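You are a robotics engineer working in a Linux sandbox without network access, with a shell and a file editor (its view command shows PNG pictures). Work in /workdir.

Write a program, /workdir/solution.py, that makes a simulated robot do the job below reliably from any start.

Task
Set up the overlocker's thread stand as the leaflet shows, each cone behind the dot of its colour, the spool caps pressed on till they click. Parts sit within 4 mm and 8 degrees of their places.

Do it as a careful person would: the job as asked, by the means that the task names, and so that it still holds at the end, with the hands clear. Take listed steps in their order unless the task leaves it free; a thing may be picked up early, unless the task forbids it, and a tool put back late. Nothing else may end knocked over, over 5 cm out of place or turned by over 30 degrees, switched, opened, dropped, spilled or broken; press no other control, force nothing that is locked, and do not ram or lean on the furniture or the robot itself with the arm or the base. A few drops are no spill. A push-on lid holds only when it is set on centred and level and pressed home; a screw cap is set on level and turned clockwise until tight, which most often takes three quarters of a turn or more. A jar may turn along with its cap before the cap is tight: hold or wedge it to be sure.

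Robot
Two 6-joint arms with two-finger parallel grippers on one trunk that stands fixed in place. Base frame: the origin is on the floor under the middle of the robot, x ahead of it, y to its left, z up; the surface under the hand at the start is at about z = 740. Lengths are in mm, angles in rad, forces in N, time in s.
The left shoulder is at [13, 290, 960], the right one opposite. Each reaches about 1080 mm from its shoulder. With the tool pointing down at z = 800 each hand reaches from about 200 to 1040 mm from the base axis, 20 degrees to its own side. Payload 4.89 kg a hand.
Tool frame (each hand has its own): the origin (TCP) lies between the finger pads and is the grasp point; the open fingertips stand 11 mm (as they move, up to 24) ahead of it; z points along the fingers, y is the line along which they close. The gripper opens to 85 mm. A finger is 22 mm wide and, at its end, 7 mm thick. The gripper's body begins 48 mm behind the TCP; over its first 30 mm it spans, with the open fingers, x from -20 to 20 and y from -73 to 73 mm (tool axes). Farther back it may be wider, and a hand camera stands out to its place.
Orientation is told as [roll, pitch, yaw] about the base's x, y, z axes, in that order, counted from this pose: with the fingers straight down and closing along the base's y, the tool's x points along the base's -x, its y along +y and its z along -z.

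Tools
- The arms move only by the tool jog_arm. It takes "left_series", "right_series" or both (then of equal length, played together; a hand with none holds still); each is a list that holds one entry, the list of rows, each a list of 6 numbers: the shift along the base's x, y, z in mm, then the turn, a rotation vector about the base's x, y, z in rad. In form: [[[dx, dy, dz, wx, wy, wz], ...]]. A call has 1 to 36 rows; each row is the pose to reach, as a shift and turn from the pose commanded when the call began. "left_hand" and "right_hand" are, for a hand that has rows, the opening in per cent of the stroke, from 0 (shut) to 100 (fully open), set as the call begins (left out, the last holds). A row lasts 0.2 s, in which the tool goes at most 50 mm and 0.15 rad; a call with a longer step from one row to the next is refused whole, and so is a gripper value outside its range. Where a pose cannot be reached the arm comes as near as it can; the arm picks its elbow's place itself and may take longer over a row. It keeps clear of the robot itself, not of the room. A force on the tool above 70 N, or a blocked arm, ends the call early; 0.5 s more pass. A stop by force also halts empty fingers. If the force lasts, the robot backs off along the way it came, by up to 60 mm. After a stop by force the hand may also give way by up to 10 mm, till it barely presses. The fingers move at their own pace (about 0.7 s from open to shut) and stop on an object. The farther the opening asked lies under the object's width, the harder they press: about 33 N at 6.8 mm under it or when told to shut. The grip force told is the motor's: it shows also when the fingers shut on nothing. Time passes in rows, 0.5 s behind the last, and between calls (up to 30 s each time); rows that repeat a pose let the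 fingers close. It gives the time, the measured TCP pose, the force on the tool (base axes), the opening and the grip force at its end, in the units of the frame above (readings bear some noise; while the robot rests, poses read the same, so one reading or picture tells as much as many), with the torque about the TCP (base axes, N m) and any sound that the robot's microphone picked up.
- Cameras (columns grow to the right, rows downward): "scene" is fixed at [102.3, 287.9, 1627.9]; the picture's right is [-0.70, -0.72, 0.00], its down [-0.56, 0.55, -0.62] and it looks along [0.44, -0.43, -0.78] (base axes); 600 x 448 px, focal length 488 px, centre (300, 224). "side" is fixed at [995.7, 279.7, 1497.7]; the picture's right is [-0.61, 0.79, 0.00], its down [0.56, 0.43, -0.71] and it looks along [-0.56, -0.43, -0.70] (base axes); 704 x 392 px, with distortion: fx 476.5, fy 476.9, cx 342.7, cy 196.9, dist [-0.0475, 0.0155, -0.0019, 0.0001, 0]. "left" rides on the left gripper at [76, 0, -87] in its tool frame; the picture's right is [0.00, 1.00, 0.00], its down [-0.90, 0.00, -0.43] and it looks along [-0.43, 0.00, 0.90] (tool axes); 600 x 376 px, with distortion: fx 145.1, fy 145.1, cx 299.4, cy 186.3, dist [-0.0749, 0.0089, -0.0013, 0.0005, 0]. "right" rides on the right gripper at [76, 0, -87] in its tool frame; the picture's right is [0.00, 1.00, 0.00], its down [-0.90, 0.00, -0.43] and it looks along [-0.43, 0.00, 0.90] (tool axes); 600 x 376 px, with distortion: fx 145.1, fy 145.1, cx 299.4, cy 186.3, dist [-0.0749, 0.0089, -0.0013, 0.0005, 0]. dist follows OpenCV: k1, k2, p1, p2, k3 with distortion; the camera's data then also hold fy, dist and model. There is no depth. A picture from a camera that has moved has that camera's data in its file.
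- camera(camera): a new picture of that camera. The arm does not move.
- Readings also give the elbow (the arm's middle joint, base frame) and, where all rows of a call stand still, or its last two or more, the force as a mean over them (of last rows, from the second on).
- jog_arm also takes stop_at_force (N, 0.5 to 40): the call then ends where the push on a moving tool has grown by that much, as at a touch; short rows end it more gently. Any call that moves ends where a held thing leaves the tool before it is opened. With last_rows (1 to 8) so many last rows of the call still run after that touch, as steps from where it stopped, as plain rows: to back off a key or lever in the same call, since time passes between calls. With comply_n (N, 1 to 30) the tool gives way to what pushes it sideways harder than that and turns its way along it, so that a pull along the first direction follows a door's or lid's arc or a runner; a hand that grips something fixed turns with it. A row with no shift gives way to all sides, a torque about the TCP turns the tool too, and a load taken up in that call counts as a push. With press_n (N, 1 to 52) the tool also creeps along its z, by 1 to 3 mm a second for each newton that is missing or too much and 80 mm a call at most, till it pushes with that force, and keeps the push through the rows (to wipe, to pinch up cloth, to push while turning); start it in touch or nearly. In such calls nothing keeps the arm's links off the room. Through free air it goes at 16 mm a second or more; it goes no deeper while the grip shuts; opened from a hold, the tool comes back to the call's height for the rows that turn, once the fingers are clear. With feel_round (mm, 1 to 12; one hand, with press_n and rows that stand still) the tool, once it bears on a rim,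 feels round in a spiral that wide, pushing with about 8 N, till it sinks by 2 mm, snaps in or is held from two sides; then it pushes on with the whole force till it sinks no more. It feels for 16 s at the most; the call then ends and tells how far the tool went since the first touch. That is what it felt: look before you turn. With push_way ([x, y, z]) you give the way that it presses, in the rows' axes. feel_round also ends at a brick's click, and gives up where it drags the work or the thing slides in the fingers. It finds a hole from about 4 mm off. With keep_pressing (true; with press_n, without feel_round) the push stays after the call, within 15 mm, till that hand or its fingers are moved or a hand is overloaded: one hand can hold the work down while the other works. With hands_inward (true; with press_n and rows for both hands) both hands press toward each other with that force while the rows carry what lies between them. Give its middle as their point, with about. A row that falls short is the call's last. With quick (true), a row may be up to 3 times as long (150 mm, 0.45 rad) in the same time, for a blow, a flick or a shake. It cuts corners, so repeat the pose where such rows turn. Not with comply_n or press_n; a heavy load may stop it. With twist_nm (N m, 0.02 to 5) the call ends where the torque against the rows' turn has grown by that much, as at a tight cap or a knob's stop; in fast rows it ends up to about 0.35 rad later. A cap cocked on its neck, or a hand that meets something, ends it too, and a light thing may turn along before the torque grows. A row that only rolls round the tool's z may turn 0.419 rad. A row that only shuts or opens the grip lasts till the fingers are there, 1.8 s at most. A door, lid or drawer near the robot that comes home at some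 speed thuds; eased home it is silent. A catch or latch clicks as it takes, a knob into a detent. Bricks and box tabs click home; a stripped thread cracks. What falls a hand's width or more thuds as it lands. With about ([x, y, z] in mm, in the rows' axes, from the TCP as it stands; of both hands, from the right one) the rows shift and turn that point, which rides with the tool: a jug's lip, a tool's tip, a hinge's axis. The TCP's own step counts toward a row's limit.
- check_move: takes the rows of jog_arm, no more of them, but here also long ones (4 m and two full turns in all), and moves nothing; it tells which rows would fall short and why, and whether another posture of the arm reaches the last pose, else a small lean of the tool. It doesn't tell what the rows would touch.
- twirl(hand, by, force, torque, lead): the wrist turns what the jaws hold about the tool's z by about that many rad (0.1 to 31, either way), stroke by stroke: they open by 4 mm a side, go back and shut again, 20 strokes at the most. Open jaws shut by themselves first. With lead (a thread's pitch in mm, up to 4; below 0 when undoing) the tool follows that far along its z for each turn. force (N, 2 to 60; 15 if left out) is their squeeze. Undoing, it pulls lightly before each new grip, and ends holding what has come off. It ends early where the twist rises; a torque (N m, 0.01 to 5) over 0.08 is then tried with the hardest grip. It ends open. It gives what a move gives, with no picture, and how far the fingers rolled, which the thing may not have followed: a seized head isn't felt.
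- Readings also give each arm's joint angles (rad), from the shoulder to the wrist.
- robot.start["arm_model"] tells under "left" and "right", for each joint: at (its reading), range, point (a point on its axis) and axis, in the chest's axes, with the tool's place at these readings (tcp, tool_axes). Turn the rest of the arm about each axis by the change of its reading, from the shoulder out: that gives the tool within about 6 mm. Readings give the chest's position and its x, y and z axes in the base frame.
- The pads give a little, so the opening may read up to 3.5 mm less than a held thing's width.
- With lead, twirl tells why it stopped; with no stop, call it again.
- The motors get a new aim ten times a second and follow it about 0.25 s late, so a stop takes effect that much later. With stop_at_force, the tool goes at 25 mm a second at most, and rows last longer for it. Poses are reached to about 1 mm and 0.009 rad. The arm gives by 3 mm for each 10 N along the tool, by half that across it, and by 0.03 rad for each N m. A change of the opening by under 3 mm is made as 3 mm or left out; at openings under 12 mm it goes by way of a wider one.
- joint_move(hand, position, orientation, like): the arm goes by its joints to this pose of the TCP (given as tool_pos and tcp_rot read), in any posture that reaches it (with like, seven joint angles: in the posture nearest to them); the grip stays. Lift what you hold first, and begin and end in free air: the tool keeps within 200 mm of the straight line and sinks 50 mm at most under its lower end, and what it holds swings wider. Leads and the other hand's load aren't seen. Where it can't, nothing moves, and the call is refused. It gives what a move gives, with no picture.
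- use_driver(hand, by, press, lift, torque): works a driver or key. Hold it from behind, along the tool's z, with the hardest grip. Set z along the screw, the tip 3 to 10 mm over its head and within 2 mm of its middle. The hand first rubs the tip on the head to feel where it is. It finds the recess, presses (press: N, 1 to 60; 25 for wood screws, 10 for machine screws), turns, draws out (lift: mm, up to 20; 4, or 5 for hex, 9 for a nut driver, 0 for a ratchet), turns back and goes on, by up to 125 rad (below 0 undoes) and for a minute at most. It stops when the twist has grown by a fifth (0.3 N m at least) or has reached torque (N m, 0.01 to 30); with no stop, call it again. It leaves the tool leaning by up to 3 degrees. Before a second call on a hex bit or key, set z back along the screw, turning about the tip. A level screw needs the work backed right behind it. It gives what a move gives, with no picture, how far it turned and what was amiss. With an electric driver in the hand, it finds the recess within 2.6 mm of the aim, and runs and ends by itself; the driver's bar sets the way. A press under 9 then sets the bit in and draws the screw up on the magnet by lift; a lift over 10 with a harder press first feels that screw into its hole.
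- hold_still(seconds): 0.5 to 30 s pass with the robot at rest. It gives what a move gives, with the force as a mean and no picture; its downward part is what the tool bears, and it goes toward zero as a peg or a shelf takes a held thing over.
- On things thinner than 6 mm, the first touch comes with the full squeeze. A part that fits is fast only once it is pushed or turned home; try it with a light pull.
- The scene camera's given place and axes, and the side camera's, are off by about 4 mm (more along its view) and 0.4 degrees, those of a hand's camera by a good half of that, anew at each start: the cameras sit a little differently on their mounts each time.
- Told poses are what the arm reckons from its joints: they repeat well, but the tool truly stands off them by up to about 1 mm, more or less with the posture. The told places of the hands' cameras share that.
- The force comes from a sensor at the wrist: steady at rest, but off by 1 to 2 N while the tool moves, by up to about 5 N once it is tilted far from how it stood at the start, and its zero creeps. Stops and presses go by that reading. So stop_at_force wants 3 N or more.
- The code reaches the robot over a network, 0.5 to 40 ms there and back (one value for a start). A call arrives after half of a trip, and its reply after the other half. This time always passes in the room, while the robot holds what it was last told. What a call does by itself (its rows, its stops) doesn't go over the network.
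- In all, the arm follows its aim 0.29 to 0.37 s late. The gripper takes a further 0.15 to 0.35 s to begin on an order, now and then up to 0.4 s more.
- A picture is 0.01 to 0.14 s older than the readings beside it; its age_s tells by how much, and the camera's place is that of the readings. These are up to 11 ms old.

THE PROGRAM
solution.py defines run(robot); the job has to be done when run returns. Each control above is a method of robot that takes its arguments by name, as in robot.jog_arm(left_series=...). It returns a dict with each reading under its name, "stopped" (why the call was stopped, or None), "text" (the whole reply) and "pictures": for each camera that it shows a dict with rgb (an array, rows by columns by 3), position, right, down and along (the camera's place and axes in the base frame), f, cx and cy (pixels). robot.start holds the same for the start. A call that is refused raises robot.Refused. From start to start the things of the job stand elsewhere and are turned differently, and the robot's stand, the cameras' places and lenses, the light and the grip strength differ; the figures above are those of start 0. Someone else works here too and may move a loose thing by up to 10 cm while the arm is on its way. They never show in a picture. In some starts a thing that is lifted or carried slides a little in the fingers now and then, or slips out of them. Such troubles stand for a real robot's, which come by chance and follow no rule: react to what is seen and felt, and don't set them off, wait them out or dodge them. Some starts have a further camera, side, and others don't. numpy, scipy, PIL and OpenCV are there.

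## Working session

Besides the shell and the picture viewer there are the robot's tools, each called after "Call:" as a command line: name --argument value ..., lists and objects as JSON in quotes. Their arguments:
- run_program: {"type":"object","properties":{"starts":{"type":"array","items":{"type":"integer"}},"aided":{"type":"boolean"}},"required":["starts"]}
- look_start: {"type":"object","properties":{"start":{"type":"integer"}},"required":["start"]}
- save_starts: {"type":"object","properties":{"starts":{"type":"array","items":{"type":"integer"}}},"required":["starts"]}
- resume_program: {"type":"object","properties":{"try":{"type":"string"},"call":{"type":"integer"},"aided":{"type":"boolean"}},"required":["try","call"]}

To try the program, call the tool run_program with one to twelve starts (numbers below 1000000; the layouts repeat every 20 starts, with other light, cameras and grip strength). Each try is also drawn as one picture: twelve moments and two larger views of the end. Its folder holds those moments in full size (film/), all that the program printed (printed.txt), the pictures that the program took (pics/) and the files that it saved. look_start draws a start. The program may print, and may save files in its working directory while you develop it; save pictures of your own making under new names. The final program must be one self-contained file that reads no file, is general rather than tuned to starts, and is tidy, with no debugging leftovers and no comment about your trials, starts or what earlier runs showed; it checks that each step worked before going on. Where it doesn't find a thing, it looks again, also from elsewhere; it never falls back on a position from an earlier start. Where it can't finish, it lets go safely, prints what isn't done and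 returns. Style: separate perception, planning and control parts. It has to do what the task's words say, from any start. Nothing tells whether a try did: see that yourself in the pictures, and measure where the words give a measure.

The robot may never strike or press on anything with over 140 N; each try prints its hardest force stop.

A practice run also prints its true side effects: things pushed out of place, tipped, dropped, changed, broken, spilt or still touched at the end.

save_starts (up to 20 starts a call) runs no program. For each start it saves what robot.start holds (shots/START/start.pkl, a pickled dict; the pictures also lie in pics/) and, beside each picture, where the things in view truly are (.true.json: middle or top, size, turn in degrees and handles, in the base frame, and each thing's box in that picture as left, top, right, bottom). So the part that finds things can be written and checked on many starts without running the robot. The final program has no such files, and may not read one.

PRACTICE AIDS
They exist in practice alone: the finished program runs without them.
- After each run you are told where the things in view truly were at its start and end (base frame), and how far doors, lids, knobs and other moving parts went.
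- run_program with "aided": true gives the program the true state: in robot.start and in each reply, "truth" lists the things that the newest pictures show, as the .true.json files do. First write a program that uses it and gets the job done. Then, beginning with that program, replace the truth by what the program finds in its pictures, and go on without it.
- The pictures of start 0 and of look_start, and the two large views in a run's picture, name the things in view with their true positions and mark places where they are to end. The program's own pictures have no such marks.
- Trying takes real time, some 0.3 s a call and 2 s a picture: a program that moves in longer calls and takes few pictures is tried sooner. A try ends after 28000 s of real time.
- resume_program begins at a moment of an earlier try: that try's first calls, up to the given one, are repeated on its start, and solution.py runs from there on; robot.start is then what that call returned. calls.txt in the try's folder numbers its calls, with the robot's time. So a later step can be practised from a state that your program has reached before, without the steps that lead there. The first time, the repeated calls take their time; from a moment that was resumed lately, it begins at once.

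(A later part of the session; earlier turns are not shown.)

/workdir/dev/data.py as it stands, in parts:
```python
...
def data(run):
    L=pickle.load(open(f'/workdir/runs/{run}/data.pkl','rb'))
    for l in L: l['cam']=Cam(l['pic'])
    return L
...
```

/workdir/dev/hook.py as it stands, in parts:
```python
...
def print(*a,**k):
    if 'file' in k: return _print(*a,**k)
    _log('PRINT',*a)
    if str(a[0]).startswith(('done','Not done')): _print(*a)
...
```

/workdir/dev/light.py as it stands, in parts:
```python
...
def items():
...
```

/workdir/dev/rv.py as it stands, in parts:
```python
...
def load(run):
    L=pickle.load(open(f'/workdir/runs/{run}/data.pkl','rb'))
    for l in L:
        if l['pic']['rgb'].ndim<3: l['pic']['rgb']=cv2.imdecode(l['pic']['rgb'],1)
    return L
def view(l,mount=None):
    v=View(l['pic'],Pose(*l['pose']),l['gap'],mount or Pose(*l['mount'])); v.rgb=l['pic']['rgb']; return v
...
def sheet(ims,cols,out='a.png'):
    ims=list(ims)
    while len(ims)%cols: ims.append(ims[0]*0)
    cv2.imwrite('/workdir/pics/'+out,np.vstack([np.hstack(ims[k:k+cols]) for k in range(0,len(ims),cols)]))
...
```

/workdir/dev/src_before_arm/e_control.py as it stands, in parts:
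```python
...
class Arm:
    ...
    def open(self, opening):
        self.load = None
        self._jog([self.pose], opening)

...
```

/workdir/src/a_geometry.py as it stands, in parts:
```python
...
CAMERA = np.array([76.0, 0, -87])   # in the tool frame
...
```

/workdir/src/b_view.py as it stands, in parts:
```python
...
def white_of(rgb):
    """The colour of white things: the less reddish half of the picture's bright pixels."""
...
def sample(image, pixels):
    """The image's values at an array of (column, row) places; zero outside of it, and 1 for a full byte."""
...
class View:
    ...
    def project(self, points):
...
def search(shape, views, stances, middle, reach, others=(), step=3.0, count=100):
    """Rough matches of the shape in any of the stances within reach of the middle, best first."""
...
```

View /workdir/pics/a.png

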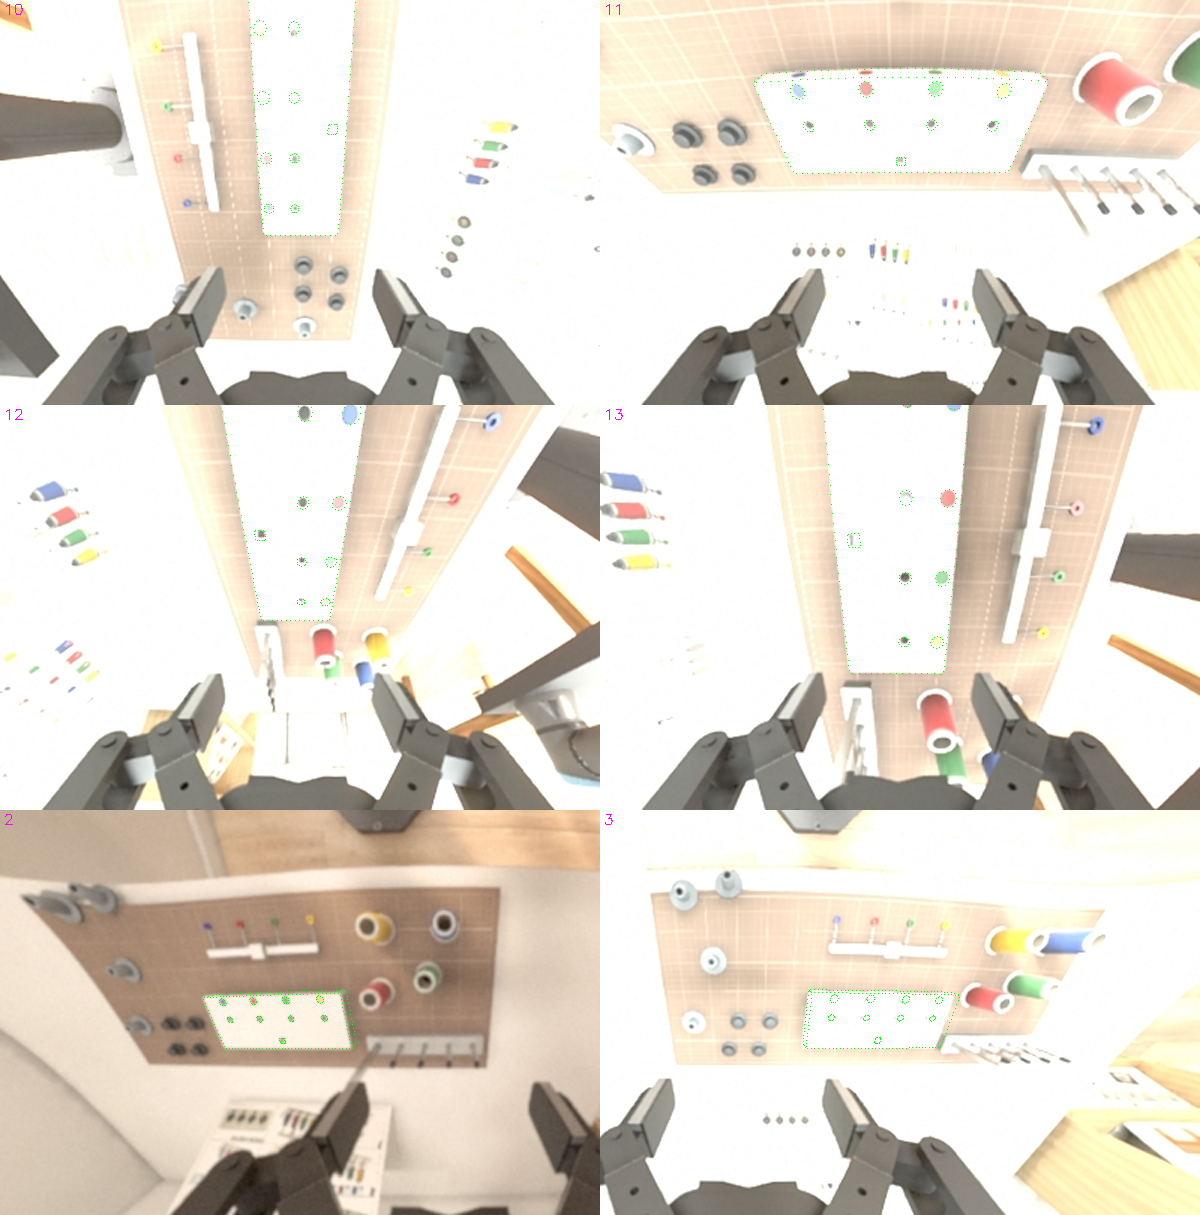

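```bash
cd /workdir && sed -n 62,280p src/b_view.py
```

```text
    def distance(self, other):
        return float(np.linalg.norm(self.centre - other.centre))

    def gap_to(self, other):
        """How near the two come, seen from above."""
        return float(cKDTree(self.skin()[:, :2]).query(other.skin()[::5, :2])[0].min())

    def overlaps(self, other):
        """Whether a good part of one lies within the other, which two real things cannot do."""
        if self.distance(other) > self.shape.radius + other.shape.radius:
            return False
        share = 0.25 if self.shape is other.shape else 0.5
        return any(a.shape.encloses(a.pose.local(b.pose.apply(b.shape.skin[::7]))).mean() > share
                   for a, b in ((self, other), (other, self)))


def white_of(rgb):
    """The colour of white things: the less reddish half of the picture's bright pixels."""
    pixels = rgb[::4, ::4].reshape(-1, 3) + 1
    pixels = pixels[pixels.max(1) <= max(250, np.percentile(pixels.max(1), 50))]
    pixels = pixels[pixels.sum(1) >= np.percentile(pixels.sum(1), 65)]
    warmth = pixels[:, 0] / pixels[:, 2]
    return np.median(pixels[warmth <= np.median(warmth)], axis=0)


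def sample(image, pixels):
    """The image's values at an array of (column, row) places; zero outside of it, and 1 for a full byte."""
    flat = pixels.reshape(-1, 2).astype(np.float32)
    padded = np.pad(flat, ((0, 1000 - len(flat) % 1000), (0, 0))).reshape(-1, 1000, 2)
    values = cv2.remap(image, padded, None, cv2.INTER_LINEAR).reshape(-1, *image.shape[2:])[:len(flat)]
    values = values.reshape(pixels.shape[:-1] + image.shape[2:])
    return values / np.float32(255) if image.dtype == np.uint8 else values


def as_bytes(shares):
    return np.uint8(255 * shares)


class View:
    """One picture of a hand camera, with the camera's pose and the hand that is in the way."""

    def __init__(self, picture, tool, gap, mount=Pose()):
        axes = np.array([picture["right"], picture["down"], picture["along"]], float).T
        self.told = Pose(picture["position"], Rotation.from_matrix(axes).as_matrix())
        self.camera = self.told * mount
        self.tool, self.hand = tool, hand_blocks(gap)
        self.focal = np.float32([picture["f"], picture.get("fy", picture["f"])])
        self.middle = np.float32([picture["cx"], picture["cy"]])
        self.distortion = [float(k) for k in picture.get("dist", np.zeros(5))]
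        rgb = np.asarray(picture["rgb"], np.float32)
        balanced = rgb / white_of(rgb)
        image = np.where(rgb > 249, balanced.max(2, keepdims=True), balanced)   # burnt out is not tinted
        self._prepare_edges(image)
        self._prepare_materials(image)
        self._prepare_clear_area()

    def _prepare_edges(self, image):
        """Maps the colour gradient, and its doubled direction faded out where it is weak."""
        smooth = cv2.GaussianBlur(image, (0, 0), 0.6)
        dx = cv2.Scharr(smooth, cv2.CV_32F, 1, 0) / 32
        dy = cv2.Scharr(smooth, cv2.CV_32F, 0, 1) / 32
        self.gradient = dx, dy
        self.level = smooth.mean(2) + 0.1
        xx, yy, xy = ((a * b).sum(2) / self.level ** 2 for a, b in ((dx, dx), (dy, dy), (dx, dy)))
        self.noise = 0.03 + float(np.median(np.sqrt(xx + yy)))
        self.direction = np.dstack([xx - yy, 2 * xy]) / (xx + yy + self.noise ** 2)[..., None]
        self.kept = np.full(self.level.shape, 255, np.uint8)    # where edges are not rubbed out

    def _prepare_materials(self, image):
        smooth = cv2.GaussianBlur(image, (0, 0), 0.8)
        logs = np.log(smooth + 0.03)
        self.tint = logs[..., ::2] - logs[..., 1:2]
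        features = np.dstack([smooth.mean(2), self.tint])
        self.maps = {name: cv2.inRange(features, *np.transpose(ranges)) for name, ranges in MATERIALS.items()}
        hue, strength = np.arctan2(self.tint[..., 1], self.tint[..., 0]), np.linalg.norm(self.tint, axis=2)
        for colour, (usual, leeway, least) in HUES.items():
            self.maps[colour] = as_bytes((np.abs(hue - usual) < leeway) & (strength > least))
        self.maps["coloured"] = np.max([self.maps[colour] for colour in COLOURS], axis=0)
        self.maps["steel"] = self.maps["metal"] | (self.maps["brown"] & 178)    # it may mirror the mat
        self.maps["edge"] = as_bytes(np.linalg.norm(self.direction, axis=2) ** 2)

    def _prepare_clear_area(self):
        self.clear = np.zeros(self.level.shape, np.uint8)
        self.clear[3:-3, 3:-3] = 255
        self.framed = self.clear.copy()
        for block in self.hand:
            pixels = self.project(self.tool.apply(np.r_[block.corners, block.creases[0]]))
            cv2.fillConvexPoly(self.clear, cv2.convexHull(pixels.round().astype(np.int32)), 0)
        self.clear = cv2.erode(self.clear, np.ones((5, 5), np.uint8))

    def without(self, things):
        """The same view with the edges of those things rubbed out."""
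        view = copy.copy(self)
        view.kept = self.kept.copy()
        for thing in things:
            points, normals = self.outline(thing, [other for other in things if other is not thing])
            pixels, along = self.project(points), 3 * normals[:, ::-1] * [-1, 1]
            strokes = np.stack([pixels - along, pixels + along], 1)
            cv2.polylines(view.kept, strokes.round().astype(np.int32), False, 0, 2)
        view.direction = self.direction * (view.kept[..., None] > 0)
        view.maps = {**self.maps, "edge": self.maps["edge"] & view.kept}
        return view

    def project(self, points):
        inside = self.camera.local(points).astype(np.float32)
        depth = np.maximum(inside[..., 2], 1)
        x, y = inside[..., 0] / depth, inside[..., 1] / depth
        k1, k2, p1, p2, k3 = self.distortion
        r2 = np.minimum(x * x + y * y, 9)
        radial = 1 + r2 * (k1 + r2 * (k2 + r2 * k3))
        return np.stack([x * radial + 2 * p1 * x * y + p2 * (r2 + 2 * x * x),
                         y * radial + 2 * p2 * x * y + p1 * (r2 + 2 * y * y)],
                        -1) * self.focal + self.middle

    def sees(self, points, things):
        """Which points are in the picture and hidden neither by the hand nor by the things."""
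        pixels = self.project(points)
        seen = sample(self.framed, pixels) > 0.99
        rays = self.camera.p - points
        lengths = np.linalg.norm(rays, axis=1, keepdims=True)
        rays = rays / lengths
        beside_hand = sample(self.clear, pixels) > 0.99
        beyond_hand = self.tool.local(points)[:, 2] > 30
        seen &= beside_hand | ~beyond_hand
        steps = np.r_[1:30:1.5, 30:210:3.0]
        trails = points[:, None] + np.minimum(steps, lengths - 30)[..., None] * rays[:, None]
        for thing in things:
            offsets = thing.centre - points
            along = np.maximum(np.einsum("ij,ij->i", offsets, rays), 0)
            test = seen & (np.einsum("ij,ij->i", offsets, offsets) - along ** 2 < thing.shape.radius ** 2)
            if test.any():
                seen[test] = ~thing.shape.contains(thing.pose.local(trails[test])).any(1)
        test = seen & ~beside_hand
        for block in self.hand if test.any() else ():
            seen[test] &= ~block.contains(self.tool.local(trails[test]), margin=1.0).any(1)
        return seen

    def outline(self, thing, others):
        """The thing's visible edge points, and the edges' normals there in the picture."""
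        points, ways = thing.shape.edges(thing.pose.local(self.camera.p))
        points, ways = thing.pose.apply(points), ways @ thing.pose.R.T
        seen = self.sees(points, [thing, *others])
        points, ways = points[seen], ways[seen]
        along = unit(self.project(points + ways) - self.project(points - ways))
        return points, along[:, ::-1] * [-1, 1]

    def faces(self, thing, others):
        """Points on the thing's visible faces, and their materials."""
        points, normals, materials = thing.shape.patches
        points, normals = thing.pose.apply(points), normals @ thing.pose.R.T
        seen = (unit(self.camera.p - points) * normals).sum(1) > 0.25
        seen[seen] = self.sees(points[seen], [thing, *others])
        return points[seen], materials[seen]

    def match(self, points, normals, reach):
        """How far along each normal the picture's edge lies, in pixels, and how distinct it is."""
        offsets = np.arange(-reach - 0.25, reach + 0.3, 0.25)
        pixels = self.project(points)[:, None] + offsets[:, None] * normals[:, None]
        across = sum(sample(d, pixels) * normals[:, None, i, None] for i, d in enumerate(self.gradient))
        strength = np.linalg.norm(across, axis=2)
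        strength = cv2.GaussianBlur(strength, (5, 1), 1.5) / sample(self.level, pixels).mean(1)[:, None]
        before, here, after = strength[:, :-2], strength[:, 1:-1], strength[:, 2:]
        merit = (here >= before) * (here > after) * np.sqrt(here) * np.exp(-(offsets[1:-1] / reach) ** 2)
        best = np.arange(len(points)), merit.argmax(1)
        bend = np.minimum(before[best] - 2 * here[best] + after[best], -1e-9)
        found = offsets[1:-1][best[1]] + 0.25 * np.clip((before - after)[best] / (2 * bend), -1, 1)
        return found, (merit[best] > 0) * here[best] ** 2 / (here[best] ** 2 + (2 * self.noise) ** 2)

    def slopes(self, points, normals):
        """How many pixels along its normal each point moves per mm along the base's axes."""
        moves = self.project(points[:, None] + np.eye(3)) - self.project(points[:, None] - np.eye(3))
        return (moves * normals[:, None]).sum(2) / 2


def rate(thing, views, others=(), shifts=np.zeros((1, 3))):
    """How well the pictures show the thing, from 0 to 1, for each of some small shifts of it."""
    edges, weight, colours = [], 1e-9, {}
    for view in views:
        points, normals = view.outline(thing, others)
        doubled = np.c_[normals[:, 0] ** 2 - normals[:, 1] ** 2, 2 * normals.prod(1)]
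        pixels = view.project(shifts[:, None] + points)
        edges.append((sample(view.direction, pixels) * doubled).sum(2))
        weight += (0.4 + 0.6 * sample(view.kept, pixels)).sum(1)
        points, materials = view.faces(thing, others)
        for name in set(materials):
            pixels = view.project(shifts[:, None] + points[materials == name])
            colours.setdefault(name, []).append(sample(view.maps[name], pixels))
    edges = np.hstack(edges)
    if edges.shape[1] < 15 or not colours:
        return np.zeros(len(shifts))
    shares = [(np.hstack(hits).sum(1) + 0.5) / (np.hstack(hits).shape[1] + 1) for hits in colours.values()]
    return edges.sum(1).clip(0) / weight * np.prod(shares, axis=0) ** (0.5 / len(shares))


def robust_step(slopes, misses, weights, state, spread, scale=2.0):
    """The least-squares change of the state that edge misses ask for; those beyond the scale count less.

    The state is the deviation from what was expected, the spread that expectation's sigma.
    """
    step = np.zeros(len(state))
    for _ in range(5):
        trust = weights / (1 + ((misses - slopes @ step) / scale) ** 2) ** 2
        stiffness = slopes.T @ (trust[:, None] * slopes) + np.diag(spread ** -2.0)
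        step = np.linalg.solve(stiffness, slopes.T @ (trust * misses) - state / spread ** 2)
        scale = max(0.7, 0.6 * scale)
    return step


def nudged(pose, change, pivot, axes):
    """The pose shifted and turned about the pivot by six numbers that count along the axes."""
    rotation = turn(axes @ change[3:])
    return Pose(pivot + rotation @ (pose.p - pivot) + axes @ change[:3], rotation @ pose.R)


def lever_slopes(slopes, points, pivot, axes):
    return np.c_[slopes @ axes, np.cross(points - pivot, slopes) @ axes]
```

```bash
cd /workdir && cat > tmp/expo.py <<'E'
import cv2,glob,numpy as np,re
R={}
for f in glob.glob('runs/*/pics/000_[lr]*.png')+glob.glob('shots/*/pics/000_[lr]*.png'):
    k=re.search(r'(\d+)/pics',f).group(1)+f[-9:-4]
    if k in R: continue
    im=cv2.imread(f)[20:230,100:500]; g=im.mean(2)
    R[k]=(np.mean(im.min(2)>248),np.median(g),np.percentile(g,95),f)
print(len(R))
for key,rev in ((0,True),(2,False)):
    for k,v in sorted(R.items(),key=lambda kv:kv[1][key],reverse=rev)[:14]: print(k,'clip %.2f med %.0f p95 %.0f'%v[:3],v[3])
    print()
print(np.percentile([v[1] for v in R.values()],[0,2,10,25,50,75,90,98,100]))
E
python tmp/expo.py
```

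```text
382
619right clip 0.61 med 254 p95 255 runs/050_start619/pics/000_right.png
2038_left clip 0.26 med 170 p95 255 shots/2038/pics/000_left.png
2023right clip 0.25 med 223 p95 255 shots/2023/pics/000_right.png
400_left clip 0.21 med 172 p95 255 runs/025_start400/pics/000_left.png
405right clip 0.18 med 209 p95 255 runs/029_start405/pics/000_right.png
309_left clip 0.12 med 206 p95 255 runs/023_start309/pics/000_left.png
2038right clip 0.11 med 201 p95 255 shots/2038/pics/000_right.png
510right clip 0.11 med 201 p95 255 runs/034_start510/pics/000_right.png
213right clip 0.10 med 213 p95 255 runs/016_start213/pics/000_right.png
27_left clip 0.10 med 178 p95 255 runs/014_start27/pics/000_left.png
2025_left clip 0.10 med 149 p95 254 shots/2025/pics/000_left.png
9_left clip 0.10 med 205 p95 254 runs/009_start9/pics/000_left.png
312right clip 0.09 med 190 p95 254 runs/023_start312/pics/000_right.png
616right clip 0.09 med 191 p95 254 runs/050_start616/pics/000_right.png

2029right clip 0.00 med 117 p95 154 shots/2029/pics/000_right.png
3046right clip 0.00 med 90 p95 159 shots/3046/pics/000_right.png
506right clip 0.00 med 96 p95 159 runs/031_start506/pics/000_right.png
415_left clip 0.00 med 120 p95 161 runs/030_start415/pics/000_left.png
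3040right clip 0.00 med 127 p95 167 shots/3040/pics/000_right.png
3041_left clip 0.00 med 122 p95 167 shots/3041/pics/000_left.png
609_left clip 0.00 med 133 p95 173 runs/043_start609/pics/000_left.png
517right clip 0.00 med 109 p95 175 runs/034_start517/pics/000_right.png
609right clip 0.00 med 126 p95 175 runs/043_start609/pics/000_right.png
15_left clip 0.00 med 107 p95 175 shots/15/pics/000_left.png
3059_left clip 0.00 med 100 p95 176 shots/3059/pics/000_left.png
1016_left clip 0.00 med 137 p95 177 shots/1016/pics/000_left.png
514right clip 0.00 med 122 p95 177 runs/034_start514/pics/000_right.png
300_left clip 0.00 med 127 p95 178 runs/023_start300/pics/000_left.png

[ 90.33333333 102.41333333 114.         125.41666667 141.66666667
 160.66666667 171.66666667 200.92       254.        ]
```

```bash
cd /workdir
sed -n 1,21p src/b_view.py; cat > tmp/o619.py <<'E'
exec(open('/workdir/dev/rv.py').read())
run='050_start619'; L=load(run)
sheet([L[i]['pic']['rgb'][:,:,::-1] for i in (4,5,7,9,13,15)],2)
for i,l in enumerate(L):
    rgb=l['pic']['rgb'].astype(np.float32); v=view(l)
    mat=sample(rgb,v.project(np.array([[x,y,749.] for x in (610,700,720) for y in (-200,-100,0,100)])))
    print(i,l['h'],'white',white_of(rgb),'mat',np.median(mat,0),'hand',np.median(rgb[(v.clear==0)&(v.framed>0)&(np.arange(376)[:,None]>280)],0),'clip %.2f'%(rgb.min(2)>248).mean(),'noise %.3f'%v.noise)
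E
python tmp/o619.py
```

```text
# ======================================================================================
# Perception
# ======================================================================================

# A tint is (log(red / green), log(blue / green)) once the picture's white is 1.
# Colours: the direction of the tint, how far it may differ, and the least length of the tint.
HUES = {"blue": (1.8, 0.7, 0.11), "red": (0.0, 0.31, 0.17), "green": (-2.25, 0.65, 0.1),
        "yellow": (-1.22, 0.34, 0.17)}
# Other materials: the ranges of the brightness and of the tint.
MATERIALS = {
    "brown": ((0.15, 0.8), (0.11, 0.27), (-0.22, -0.04)),
    "dark": ((0.0, 0.49), (-0.1, 0.1), (-0.1, 0.1)),
    "grey": ((0.2, 0.85), (-0.14, 0.05), (-0.01, 0.14)),
    "metal": ((0.2, 2.0), (-0.1, 0.11), (-0.1, 0.1)),
    "pale": ((0.3, 2.0), (-0.15, 0.18), (-0.22, 0.15)),
    "white": ((0.5, 2.0), (-0.08, 0.1), (-0.1, 0.08)),
}


0 left white [217. 194. 169.] mat [154.8 117.   90.9] hand [55. 46. 38.] clip 0.00 noise 0.051
1 right white [256. 256. 256.] mat [252.6 236.4 201.5] hand [111. 107.  99.] clip 0.54 noise 0.033
2 left white [229. 207. 182.] mat [145.5 108.5  83.7] hand [53. 44. 36.] clip 0.00 noise 0.051
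3 right white [256. 256. 256.] mat [252.3 227.6 193.1] hand [112. 107.  99.] clip 0.59 noise 0.032
4 right white [256. 256. 256.] mat [252.8 245.4 209.1] hand [95. 89. 79.] clip 0.60 noise 0.032
5 right white [256. 256. 256.] mat [253.1 252.4 216.5] hand [119. 116. 108.] clip 0.58 noise 0.032
6 right white [256. 256. 256.] mat [252.7 226.9 192.5] hand [104.  99.  91.] clip 0.53 noise 0.034
7 left white [233. 209. 183.] mat [158.3 117.4  91.3] hand [55. 45. 37.] clip 0.00 noise 0.051
8 left white [229. 207. 181.] mat [142.7 106.5  82.2] hand [55. 46. 38.] clip 0.00 noise 0.050
9 left white [238. 215. 189.] mat [141.9 104.6  80.9] hand [54. 44. 35.] clip 0.00 noise 0.050
10 right white [256. 256. 256.] mat [250.2 220.2 187. ] hand [103. 100.  91.] clip 0.55 noise 0.033
11 right white [256. 256. 256.] mat [250.4 221.9 188.3] hand [91. 85. 74.] clip 0.46 noise 0.037
12 right white [256. 256. 256.] mat [252.  221.9 189.2] hand [99. 98. 90.] clip 0.55 noise 0.033
13 right white [255. 255. 255.] mat [206.6 173.9 145.6] hand [93. 93. 84.] clip 0.52 noise 0.035
14 right white [256. 256. 256.] mat [253.9 237.8 203.8] hand [102.  95.  85.] clip 0.48 noise 0.036
15 right white [256. 256. 256.] mat [232.9 198.9 168.9] hand [101.  97.  88.] clip 0.49 noise 0.036
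16 right white [256. 256. 256.] mat [239.4 205.6 174. ] hand [98. 92. 82.] clip 0.51 noise 0.035
```

View /workdir/pics/a.png

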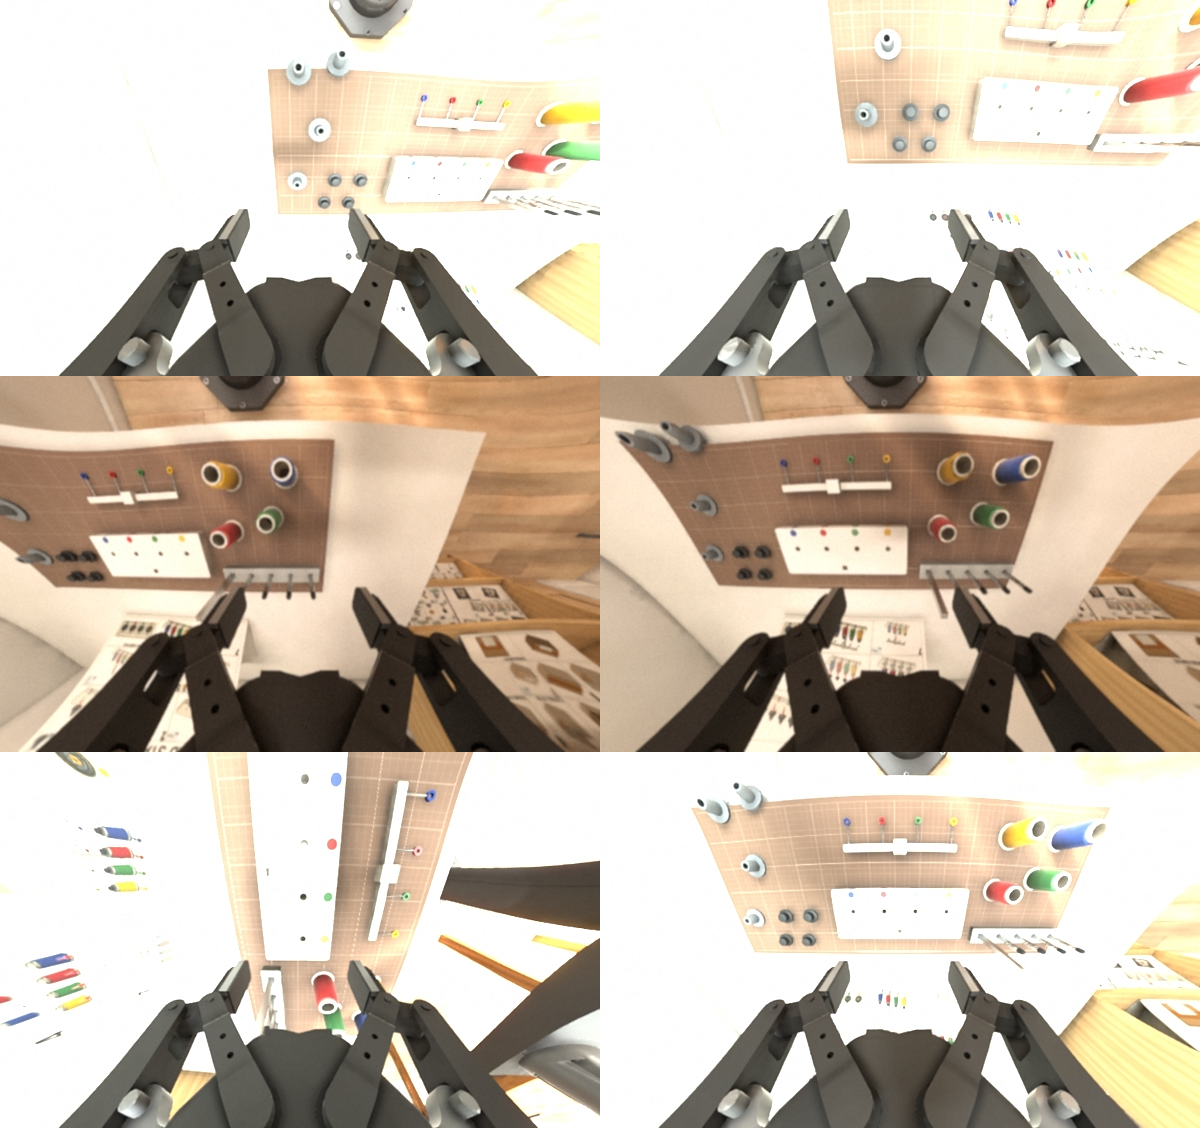

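```bash
cd /workdir && cat > tmp/ratio.py <<'E'
exec(open('/workdir/dev/rv.py').read())
out=[]
for d in sorted(glob.glob('runs/03[146]_*')+glob.glob('runs/043_*')+glob.glob('runs/050_*')+['runs/025_start400','runs/029_start405']):
    L=pickle.load(open(d+'/data.pkl','rb'))
    for h in ('left','right'):
        R=[]
        for l in [l for l in L if l['h']==h][::5][:14]:
            l['pic']['rgb']=cv2.imdecode(l['pic']['rgb'],1); rgb=l['pic']['rgb'].astype(np.float32)
            hand=np.median(rgb[310:370,270:330].reshape(-1,3),0); w=white_of(rgb)
            R.append([*(w/(hand+1)),w[1],(rgb.max(2)>249).mean(),(rgb.min(2)>249).mean()])
        R=np.array(R); out.append((d[5:],h,np.median(R,0),R[:,1].min(),R[:,1].max(),R[:,4].max()))
np.set_printoptions(precision=2)
A=np.array([o[2] for o in out]); ok=A[:,4]<0.05
print('level ratio pct',np.percentile(A[ok,1],[0,5,25,50,75,95,100]))
print('tint r/g',np.percentile(A[ok,0]/A[ok,1],[0,5,50,95,100]),'b/g',np.percentile(A[ok,2]/A[ok,1],[0,5,50,95,100]))
print('within start min/max',np.percentile([o[3] for o,k in zip(out,ok) if k],[0,5,50]),np.percentile([o[4] for o,k in zip(out,ok) if k],[50,95,100]))
for o in sorted(out,key=lambda o:-o[2][4])[:12]: print(o)
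E
python tmp/ratio.py; grep -n "^BASE = \|^HOLDER = \|^CAP = \|^RACK = \|^MAT = \|^SPINDLE = \|^MAST = " -A7 src/a_geometry.py | head -70
```

```text
level ratio pct [ 6.11  6.97  7.88  8.54  9.23 10.07 11.21]
tint r/g [0.88 0.89 0.94 0.98 1.01] b/g [1.01 1.03 1.08 1.13 1.16]
within start min/max [4.34 4.71 6.45] [10.83 15.2  20.78]
('050_start619', 'right', array([  3.16,   3.32,   3.71, 256.  ,   0.66,   0.54]), np.float64(3.160493850708008), np.float64(3.4594595432281494), np.float64(0.7471409574468085))
('043_start602', 'left', array([  5.83,   7.02,   8.58, 164.5 ,   0.23,   0.  ]), np.float64(4.823529243469238), np.float64(9.166666984558105), np.float64(0.34168439716312055))
('025_start400', 'left', array([  6.73,   6.98,   7.3 , 218.5 ,   0.2 ,   0.19]), np.float64(6.22857141494751), np.float64(8.958333015441895), np.float64(0.25136524822695033))
('043_start608', 'right', array([  6.37,   6.78,   7.21, 212.  ,   0.17,   0.01]), np.float64(5.219511985778809), np.float64(8.142857551574707), np.float64(0.31351507092198583))
('050_start616', 'right', array([  6.89,   7.48,   7.98, 207.5 ,   0.15,   0.  ]), np.float64(6.090909004211426), np.float64(9.333333015441895), np.float64(0.3563608156028369))
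('050_start614', 'left', array([  7.86,   8.44,   8.88, 220.5 ,   0.13,   0.03]), np.float64(6.838709831237793), np.float64(9.958333015441895), np.float64(0.2452349290780142))
('050_start615', 'right', array([  7.7 ,   8.15,   8.89, 217.5 ,   0.12,   0.  ]), np.float64(5.9375), np.float64(10.136363983154297), np.float64(0.20170656028368794))
('029_start405', 'right', array([  6.84,   7.09,   7.28, 209.  ,   0.11,   0.02]), np.float64(4.930232524871826), np.float64(9.454545021057129), np.float64(0.22274822695035462))
('036_start420', 'left', array([  5.88,   6.3 ,   6.76, 218.  ,   0.09,   0.  ]), np.float64(4.448979377746582), np.float64(8.640000343322754), np.float64(0.30939716312056736))
('034_start511', 'right', array([  8.12,   8.86,   9.84, 216.5 ,   0.08,   0.  ]), np.float64(6.77419376373291), np.float64(11.315789222717285), np.float64(0.2261790780141844))
('043_start605', 'left', array([  7.5 ,   8.12,   8.76, 219.5 ,   0.08,   0.  ]), np.float64(5.621621608734131), np.float64(10.777777671813965), np.float64(0.16519946808510638))
('034_start519', 'left', array([  6.81,   7.06,   7.56, 214.5 ,   0.07,   0.  ]), np.float64(5.342105388641357), np.float64(9.043478012084961), np.float64(0.3041400709219858))
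317:BASE = Shape("base", [
318-    Block((-52, -135, 0), (52, 135, BASE_HEIGHT), "white"), Mark((MAST_X, 0, BASE_HEIGHT), 5.3, square=True),
319-    *[Mark((SPINDLE_X, y, BASE_HEIGHT), 5.4) for y in SLOTS],
320-    *[Mark((DOT_X, y, BASE_HEIGHT), 6.5, "coloured") for y in SLOTS]])
321:MAT = Shape("mat", [Block((-160, -400, 0), (160, 400, MAT_THICKNESS), "brown")], step=20)
322:RACK = Shape("rack", [Block((-18, -108, 0), (18, 108, 16), "metal"),
323-                      *[Mark((0, y, 16), 5.5) for y in RACK_HOLES]])
324:SPINDLE = Shape("spindle", [Lathe([     # the shaft's flanks mirror what it lies on, so it looks slim
325-    (0, 0, False, None), (5, 0, False, None), (4.2, 0.1, True, "steel"), (4.2, 83.9, False, None),
326-    (5, 84, True, "dark"), (5, 96, True, "dark"), (0, 96, False, None)])],
327-    Handling(57, 10, 48, 10, 17, rests=(np.pi / 2,)))
328:HOLDER = Shape("cone holder", [Lathe([
329-    (5.3, 0, True, "grey"), (22, 0, True, None), (22, 4, True, "grey"), (10.8, 4, True, "grey"),
330-    (10.8, 17, False, "grey"), (8.5, 26, True, None), (5.3, 26, True, None)])],
331-    Handling(7, 21.6, 2, 44, 22, rests=(2.12, np.pi), rights=(0, 0.3, 0.6)))
332-CONES = {colour: cone_shape(colour) for colour in COLOURS}
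333:CAP = Shape("spool cap", [Lathe([
334-    (6.3, 0, True, "dark"), (8.3, 0, False, "dark"), (11.6, 6.5, False, "dark"), (16, 6.5, True, None),
335-    (16, 9.5, False, "dark"), (9.5, 9.5, True, "dark"), (9.2, 22, False, "dark"), (0, 22, False, None),
336-    (0, 14, False, None), (5.2, 14, False, None)])],
337-    Handling(11.5, 20, 8.5, 32, 22, rests=(0.77, 2.03, np.pi), rights=(0, 0.35)))
338:MAST = Shape("mast", [Block((-5, -5, 0), (5, 5, 150), "steel", step=4)],
339-             Handling(112, 10, 75, 10, 17, rests=(np.pi / 2,), symmetry=4))
340-RODS = (SPINDLE, MAST)
341-EYES, EYE_WIDTH = np.array([(SPINDLE_X - MAST_X, y, 4) for y in SLOTS]), 11
342-GUIDE = Shape("thread guide", [
343-    Block((-11, -11, 0), (11, 11, 20), "white", step=4), Block((-6, -104, 0), (6, 104, 12), "white"),
344-    Mark((0, 0, 0), 5.3, square=True), *[Wire((-38, y - 1, 3), (-6, y + 1, 5)) for y in SLOTS],
345-    *[Mark(eye, EYE_WIDTH / 2, "coloured") for eye in EYES]],
```

```bash
cd /workdir && cat > tmp/gainset.py <<'E'
exec(open('/workdir/dev/rv.py').read())
S=[]
for d in sorted(glob.glob('runs/03[14]_*')+glob.glob('runs/043_*')):
    L=pickle.load(open(d+'/data.pkl','rb'))
    for l in L[2:100:9]:
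        rgb=cv2.imdecode(l['pic']['rgb'],1)
        if (rgb.max(2)>249).mean()<0.03: S.append((d[5:]+l['h'][0],l['pic']['rgb'],white_of(rgb.astype(np.float32))))
pickle.dump(S,open('tmp/gainset.pkl','wb')); print(len(S))
E
python tmp/gainset.py; cat > tmp/gain.py <<'E'
exec(open('/workdir/dev/rv.py').read())
S=pickle.load(open('tmp/gainset.pkl','rb'))
def old(rgb):
    pixels = rgb[::4, ::4].reshape(-1, 3) + 1
    pixels = pixels[pixels.max(1) <= max(250, np.percentile(pixels.max(1), 50))]
    pixels = pixels[pixels.sum(1) >= np.percentile(pixels.sum(1), 65)]
    warmth = pixels[:, 0] / pixels[:, 2]
    return np.median(pixels[warmth <= np.median(warmth)], axis=0)
def palm(rgb):
    return np.median(rgb[-66:-6,270:330].reshape(-1,3)+1,0)*[6.6,7,7.55]
exec(open('tmp/newwhite.py').read())
np.set_printoptions(precision=2)
for target in (215,250,275,300,340,380,430):
    E={k:[] for k in ('old','palm','new')}; B=[]
    for name,png,w in S:
        g=target/w[1]; rgb=np.minimum(255,np.round(cv2.imdecode(png,1).astype(np.float32)*g)); B.append((rgb.max(2)>249).mean())
        for k in E:
            e=np.log(globals()[k](rgb)/(w*g)); E[k].append([e[1],e[0]-e[1],e[2]-e[1]])
    print(target,'burnt',np.percentile(B,[10,50,90]))
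    for k,e in E.items():
        e=np.array(e); t=np.abs(e[:,1:]).max(1); print('   %-5s level'%k,np.percentile(e[:,0],[5,50,95]),'tint',np.percentile(t,[50,80,95]),'>0.07: %.2f'%(t>0.07).mean())
E
cat > tmp/newwhite.py <<'E'
def new(rgb):
    pixels = rgb[::4, ::4].reshape(-1, 3) + 1
    burnt = pixels.max(1) > 250
    if burnt.mean() < 0.2: return old(rgb)
    guess = palm(rgb)
    off = np.log(pixels / guess)
    neutral = ~burnt & (np.ptp(off, axis=1) < 0.14) & (pixels.max(1) > 150)
    tint = np.median(pixels[neutral]/pixels[neutral][:,1:2], axis=0) if neutral.sum() > 30 else guess/guess[1]
    return tint * max(guess[1],250/tint.max())
E
python tmp/gain.py
```

```text
282
215 burnt [0.   0.   0.05]
   old   level [-0.06  0.    0.  ] tint [0.   0.01 0.01] >0.07: 0.00
   palm  level [-0.48 -0.19  0.07] tint [0.04 0.07 0.1 ] >0.07: 0.18
   new   level [-0.06  0.    0.  ] tint [0.   0.01 0.01] >0.07: 0.00
250 burnt [0.12 0.17 0.25]
   old   level [-0.31 -0.14 -0.05] tint [0.01 0.02 0.04] >0.07: 0.02
   palm  level [-0.53 -0.19  0.06] tint [0.04 0.07 0.1 ] >0.07: 0.21
   new   level [-0.24 -0.09 -0.03] tint [0.01 0.02 0.04] >0.07: 0.02
275 burnt [0.2  0.27 0.36]
   old   level [-0.48 -0.28 -0.17] tint [0.02 0.03 0.07] >0.07: 0.04
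   palm  level [-0.54 -0.21  0.07] tint [0.04 0.07 0.1 ] >0.07: 0.18
   new   level [-0.31 -0.13  0.07] tint [0.02 0.03 0.05] >0.07: 0.02
300 burnt [0.25 0.34 0.45]
   old   level [-0.65 -0.41 -0.25] tint [0.03 0.06 0.1 ] >0.07: 0.14
   palm  level [-0.54 -0.2   0.05] tint [0.04 0.06 0.09] >0.07: 0.15
   new   level [-0.29 -0.18  0.05] tint [0.02 0.04 0.06] >0.07: 0.04
340 burnt [0.33 0.42 0.53]
   old   level [-0.81 -0.58 -0.28] tint [0.05 0.1  0.14] >0.07: 0.37
   palm  level [-0.52 -0.19  0.05] tint [0.04 0.06 0.09] >0.07: 0.15
   new   level [-0.38 -0.19  0.05] tint [0.03 0.04 0.07] >0.07: 0.05
380 burnt [0.37 0.46 0.58]
   old   level [-0.88 -0.71 -0.39] tint [0.07 0.11 0.15] >0.07: 0.51
   palm  level [-0.53 -0.21  0.05] tint [0.04 0.06 0.1 ] >0.07: 0.15
   new   level [-0.48 -0.21  0.05] tint [0.03 0.05 0.08] >0.07: 0.06
430 burnt [0.43 0.52 0.66]
   old   level [-0.98 -0.52 -0.52] tint [0.07 0.1  0.14] >0.07: 0.49
   palm  level [-0.53 -0.21  0.06] tint [0.04 0.06 0.09] >0.07: 0.16
   new   level [-0.53 -0.21  0.06] tint [0.03 0.05 0.08] >0.07: 0.06
```

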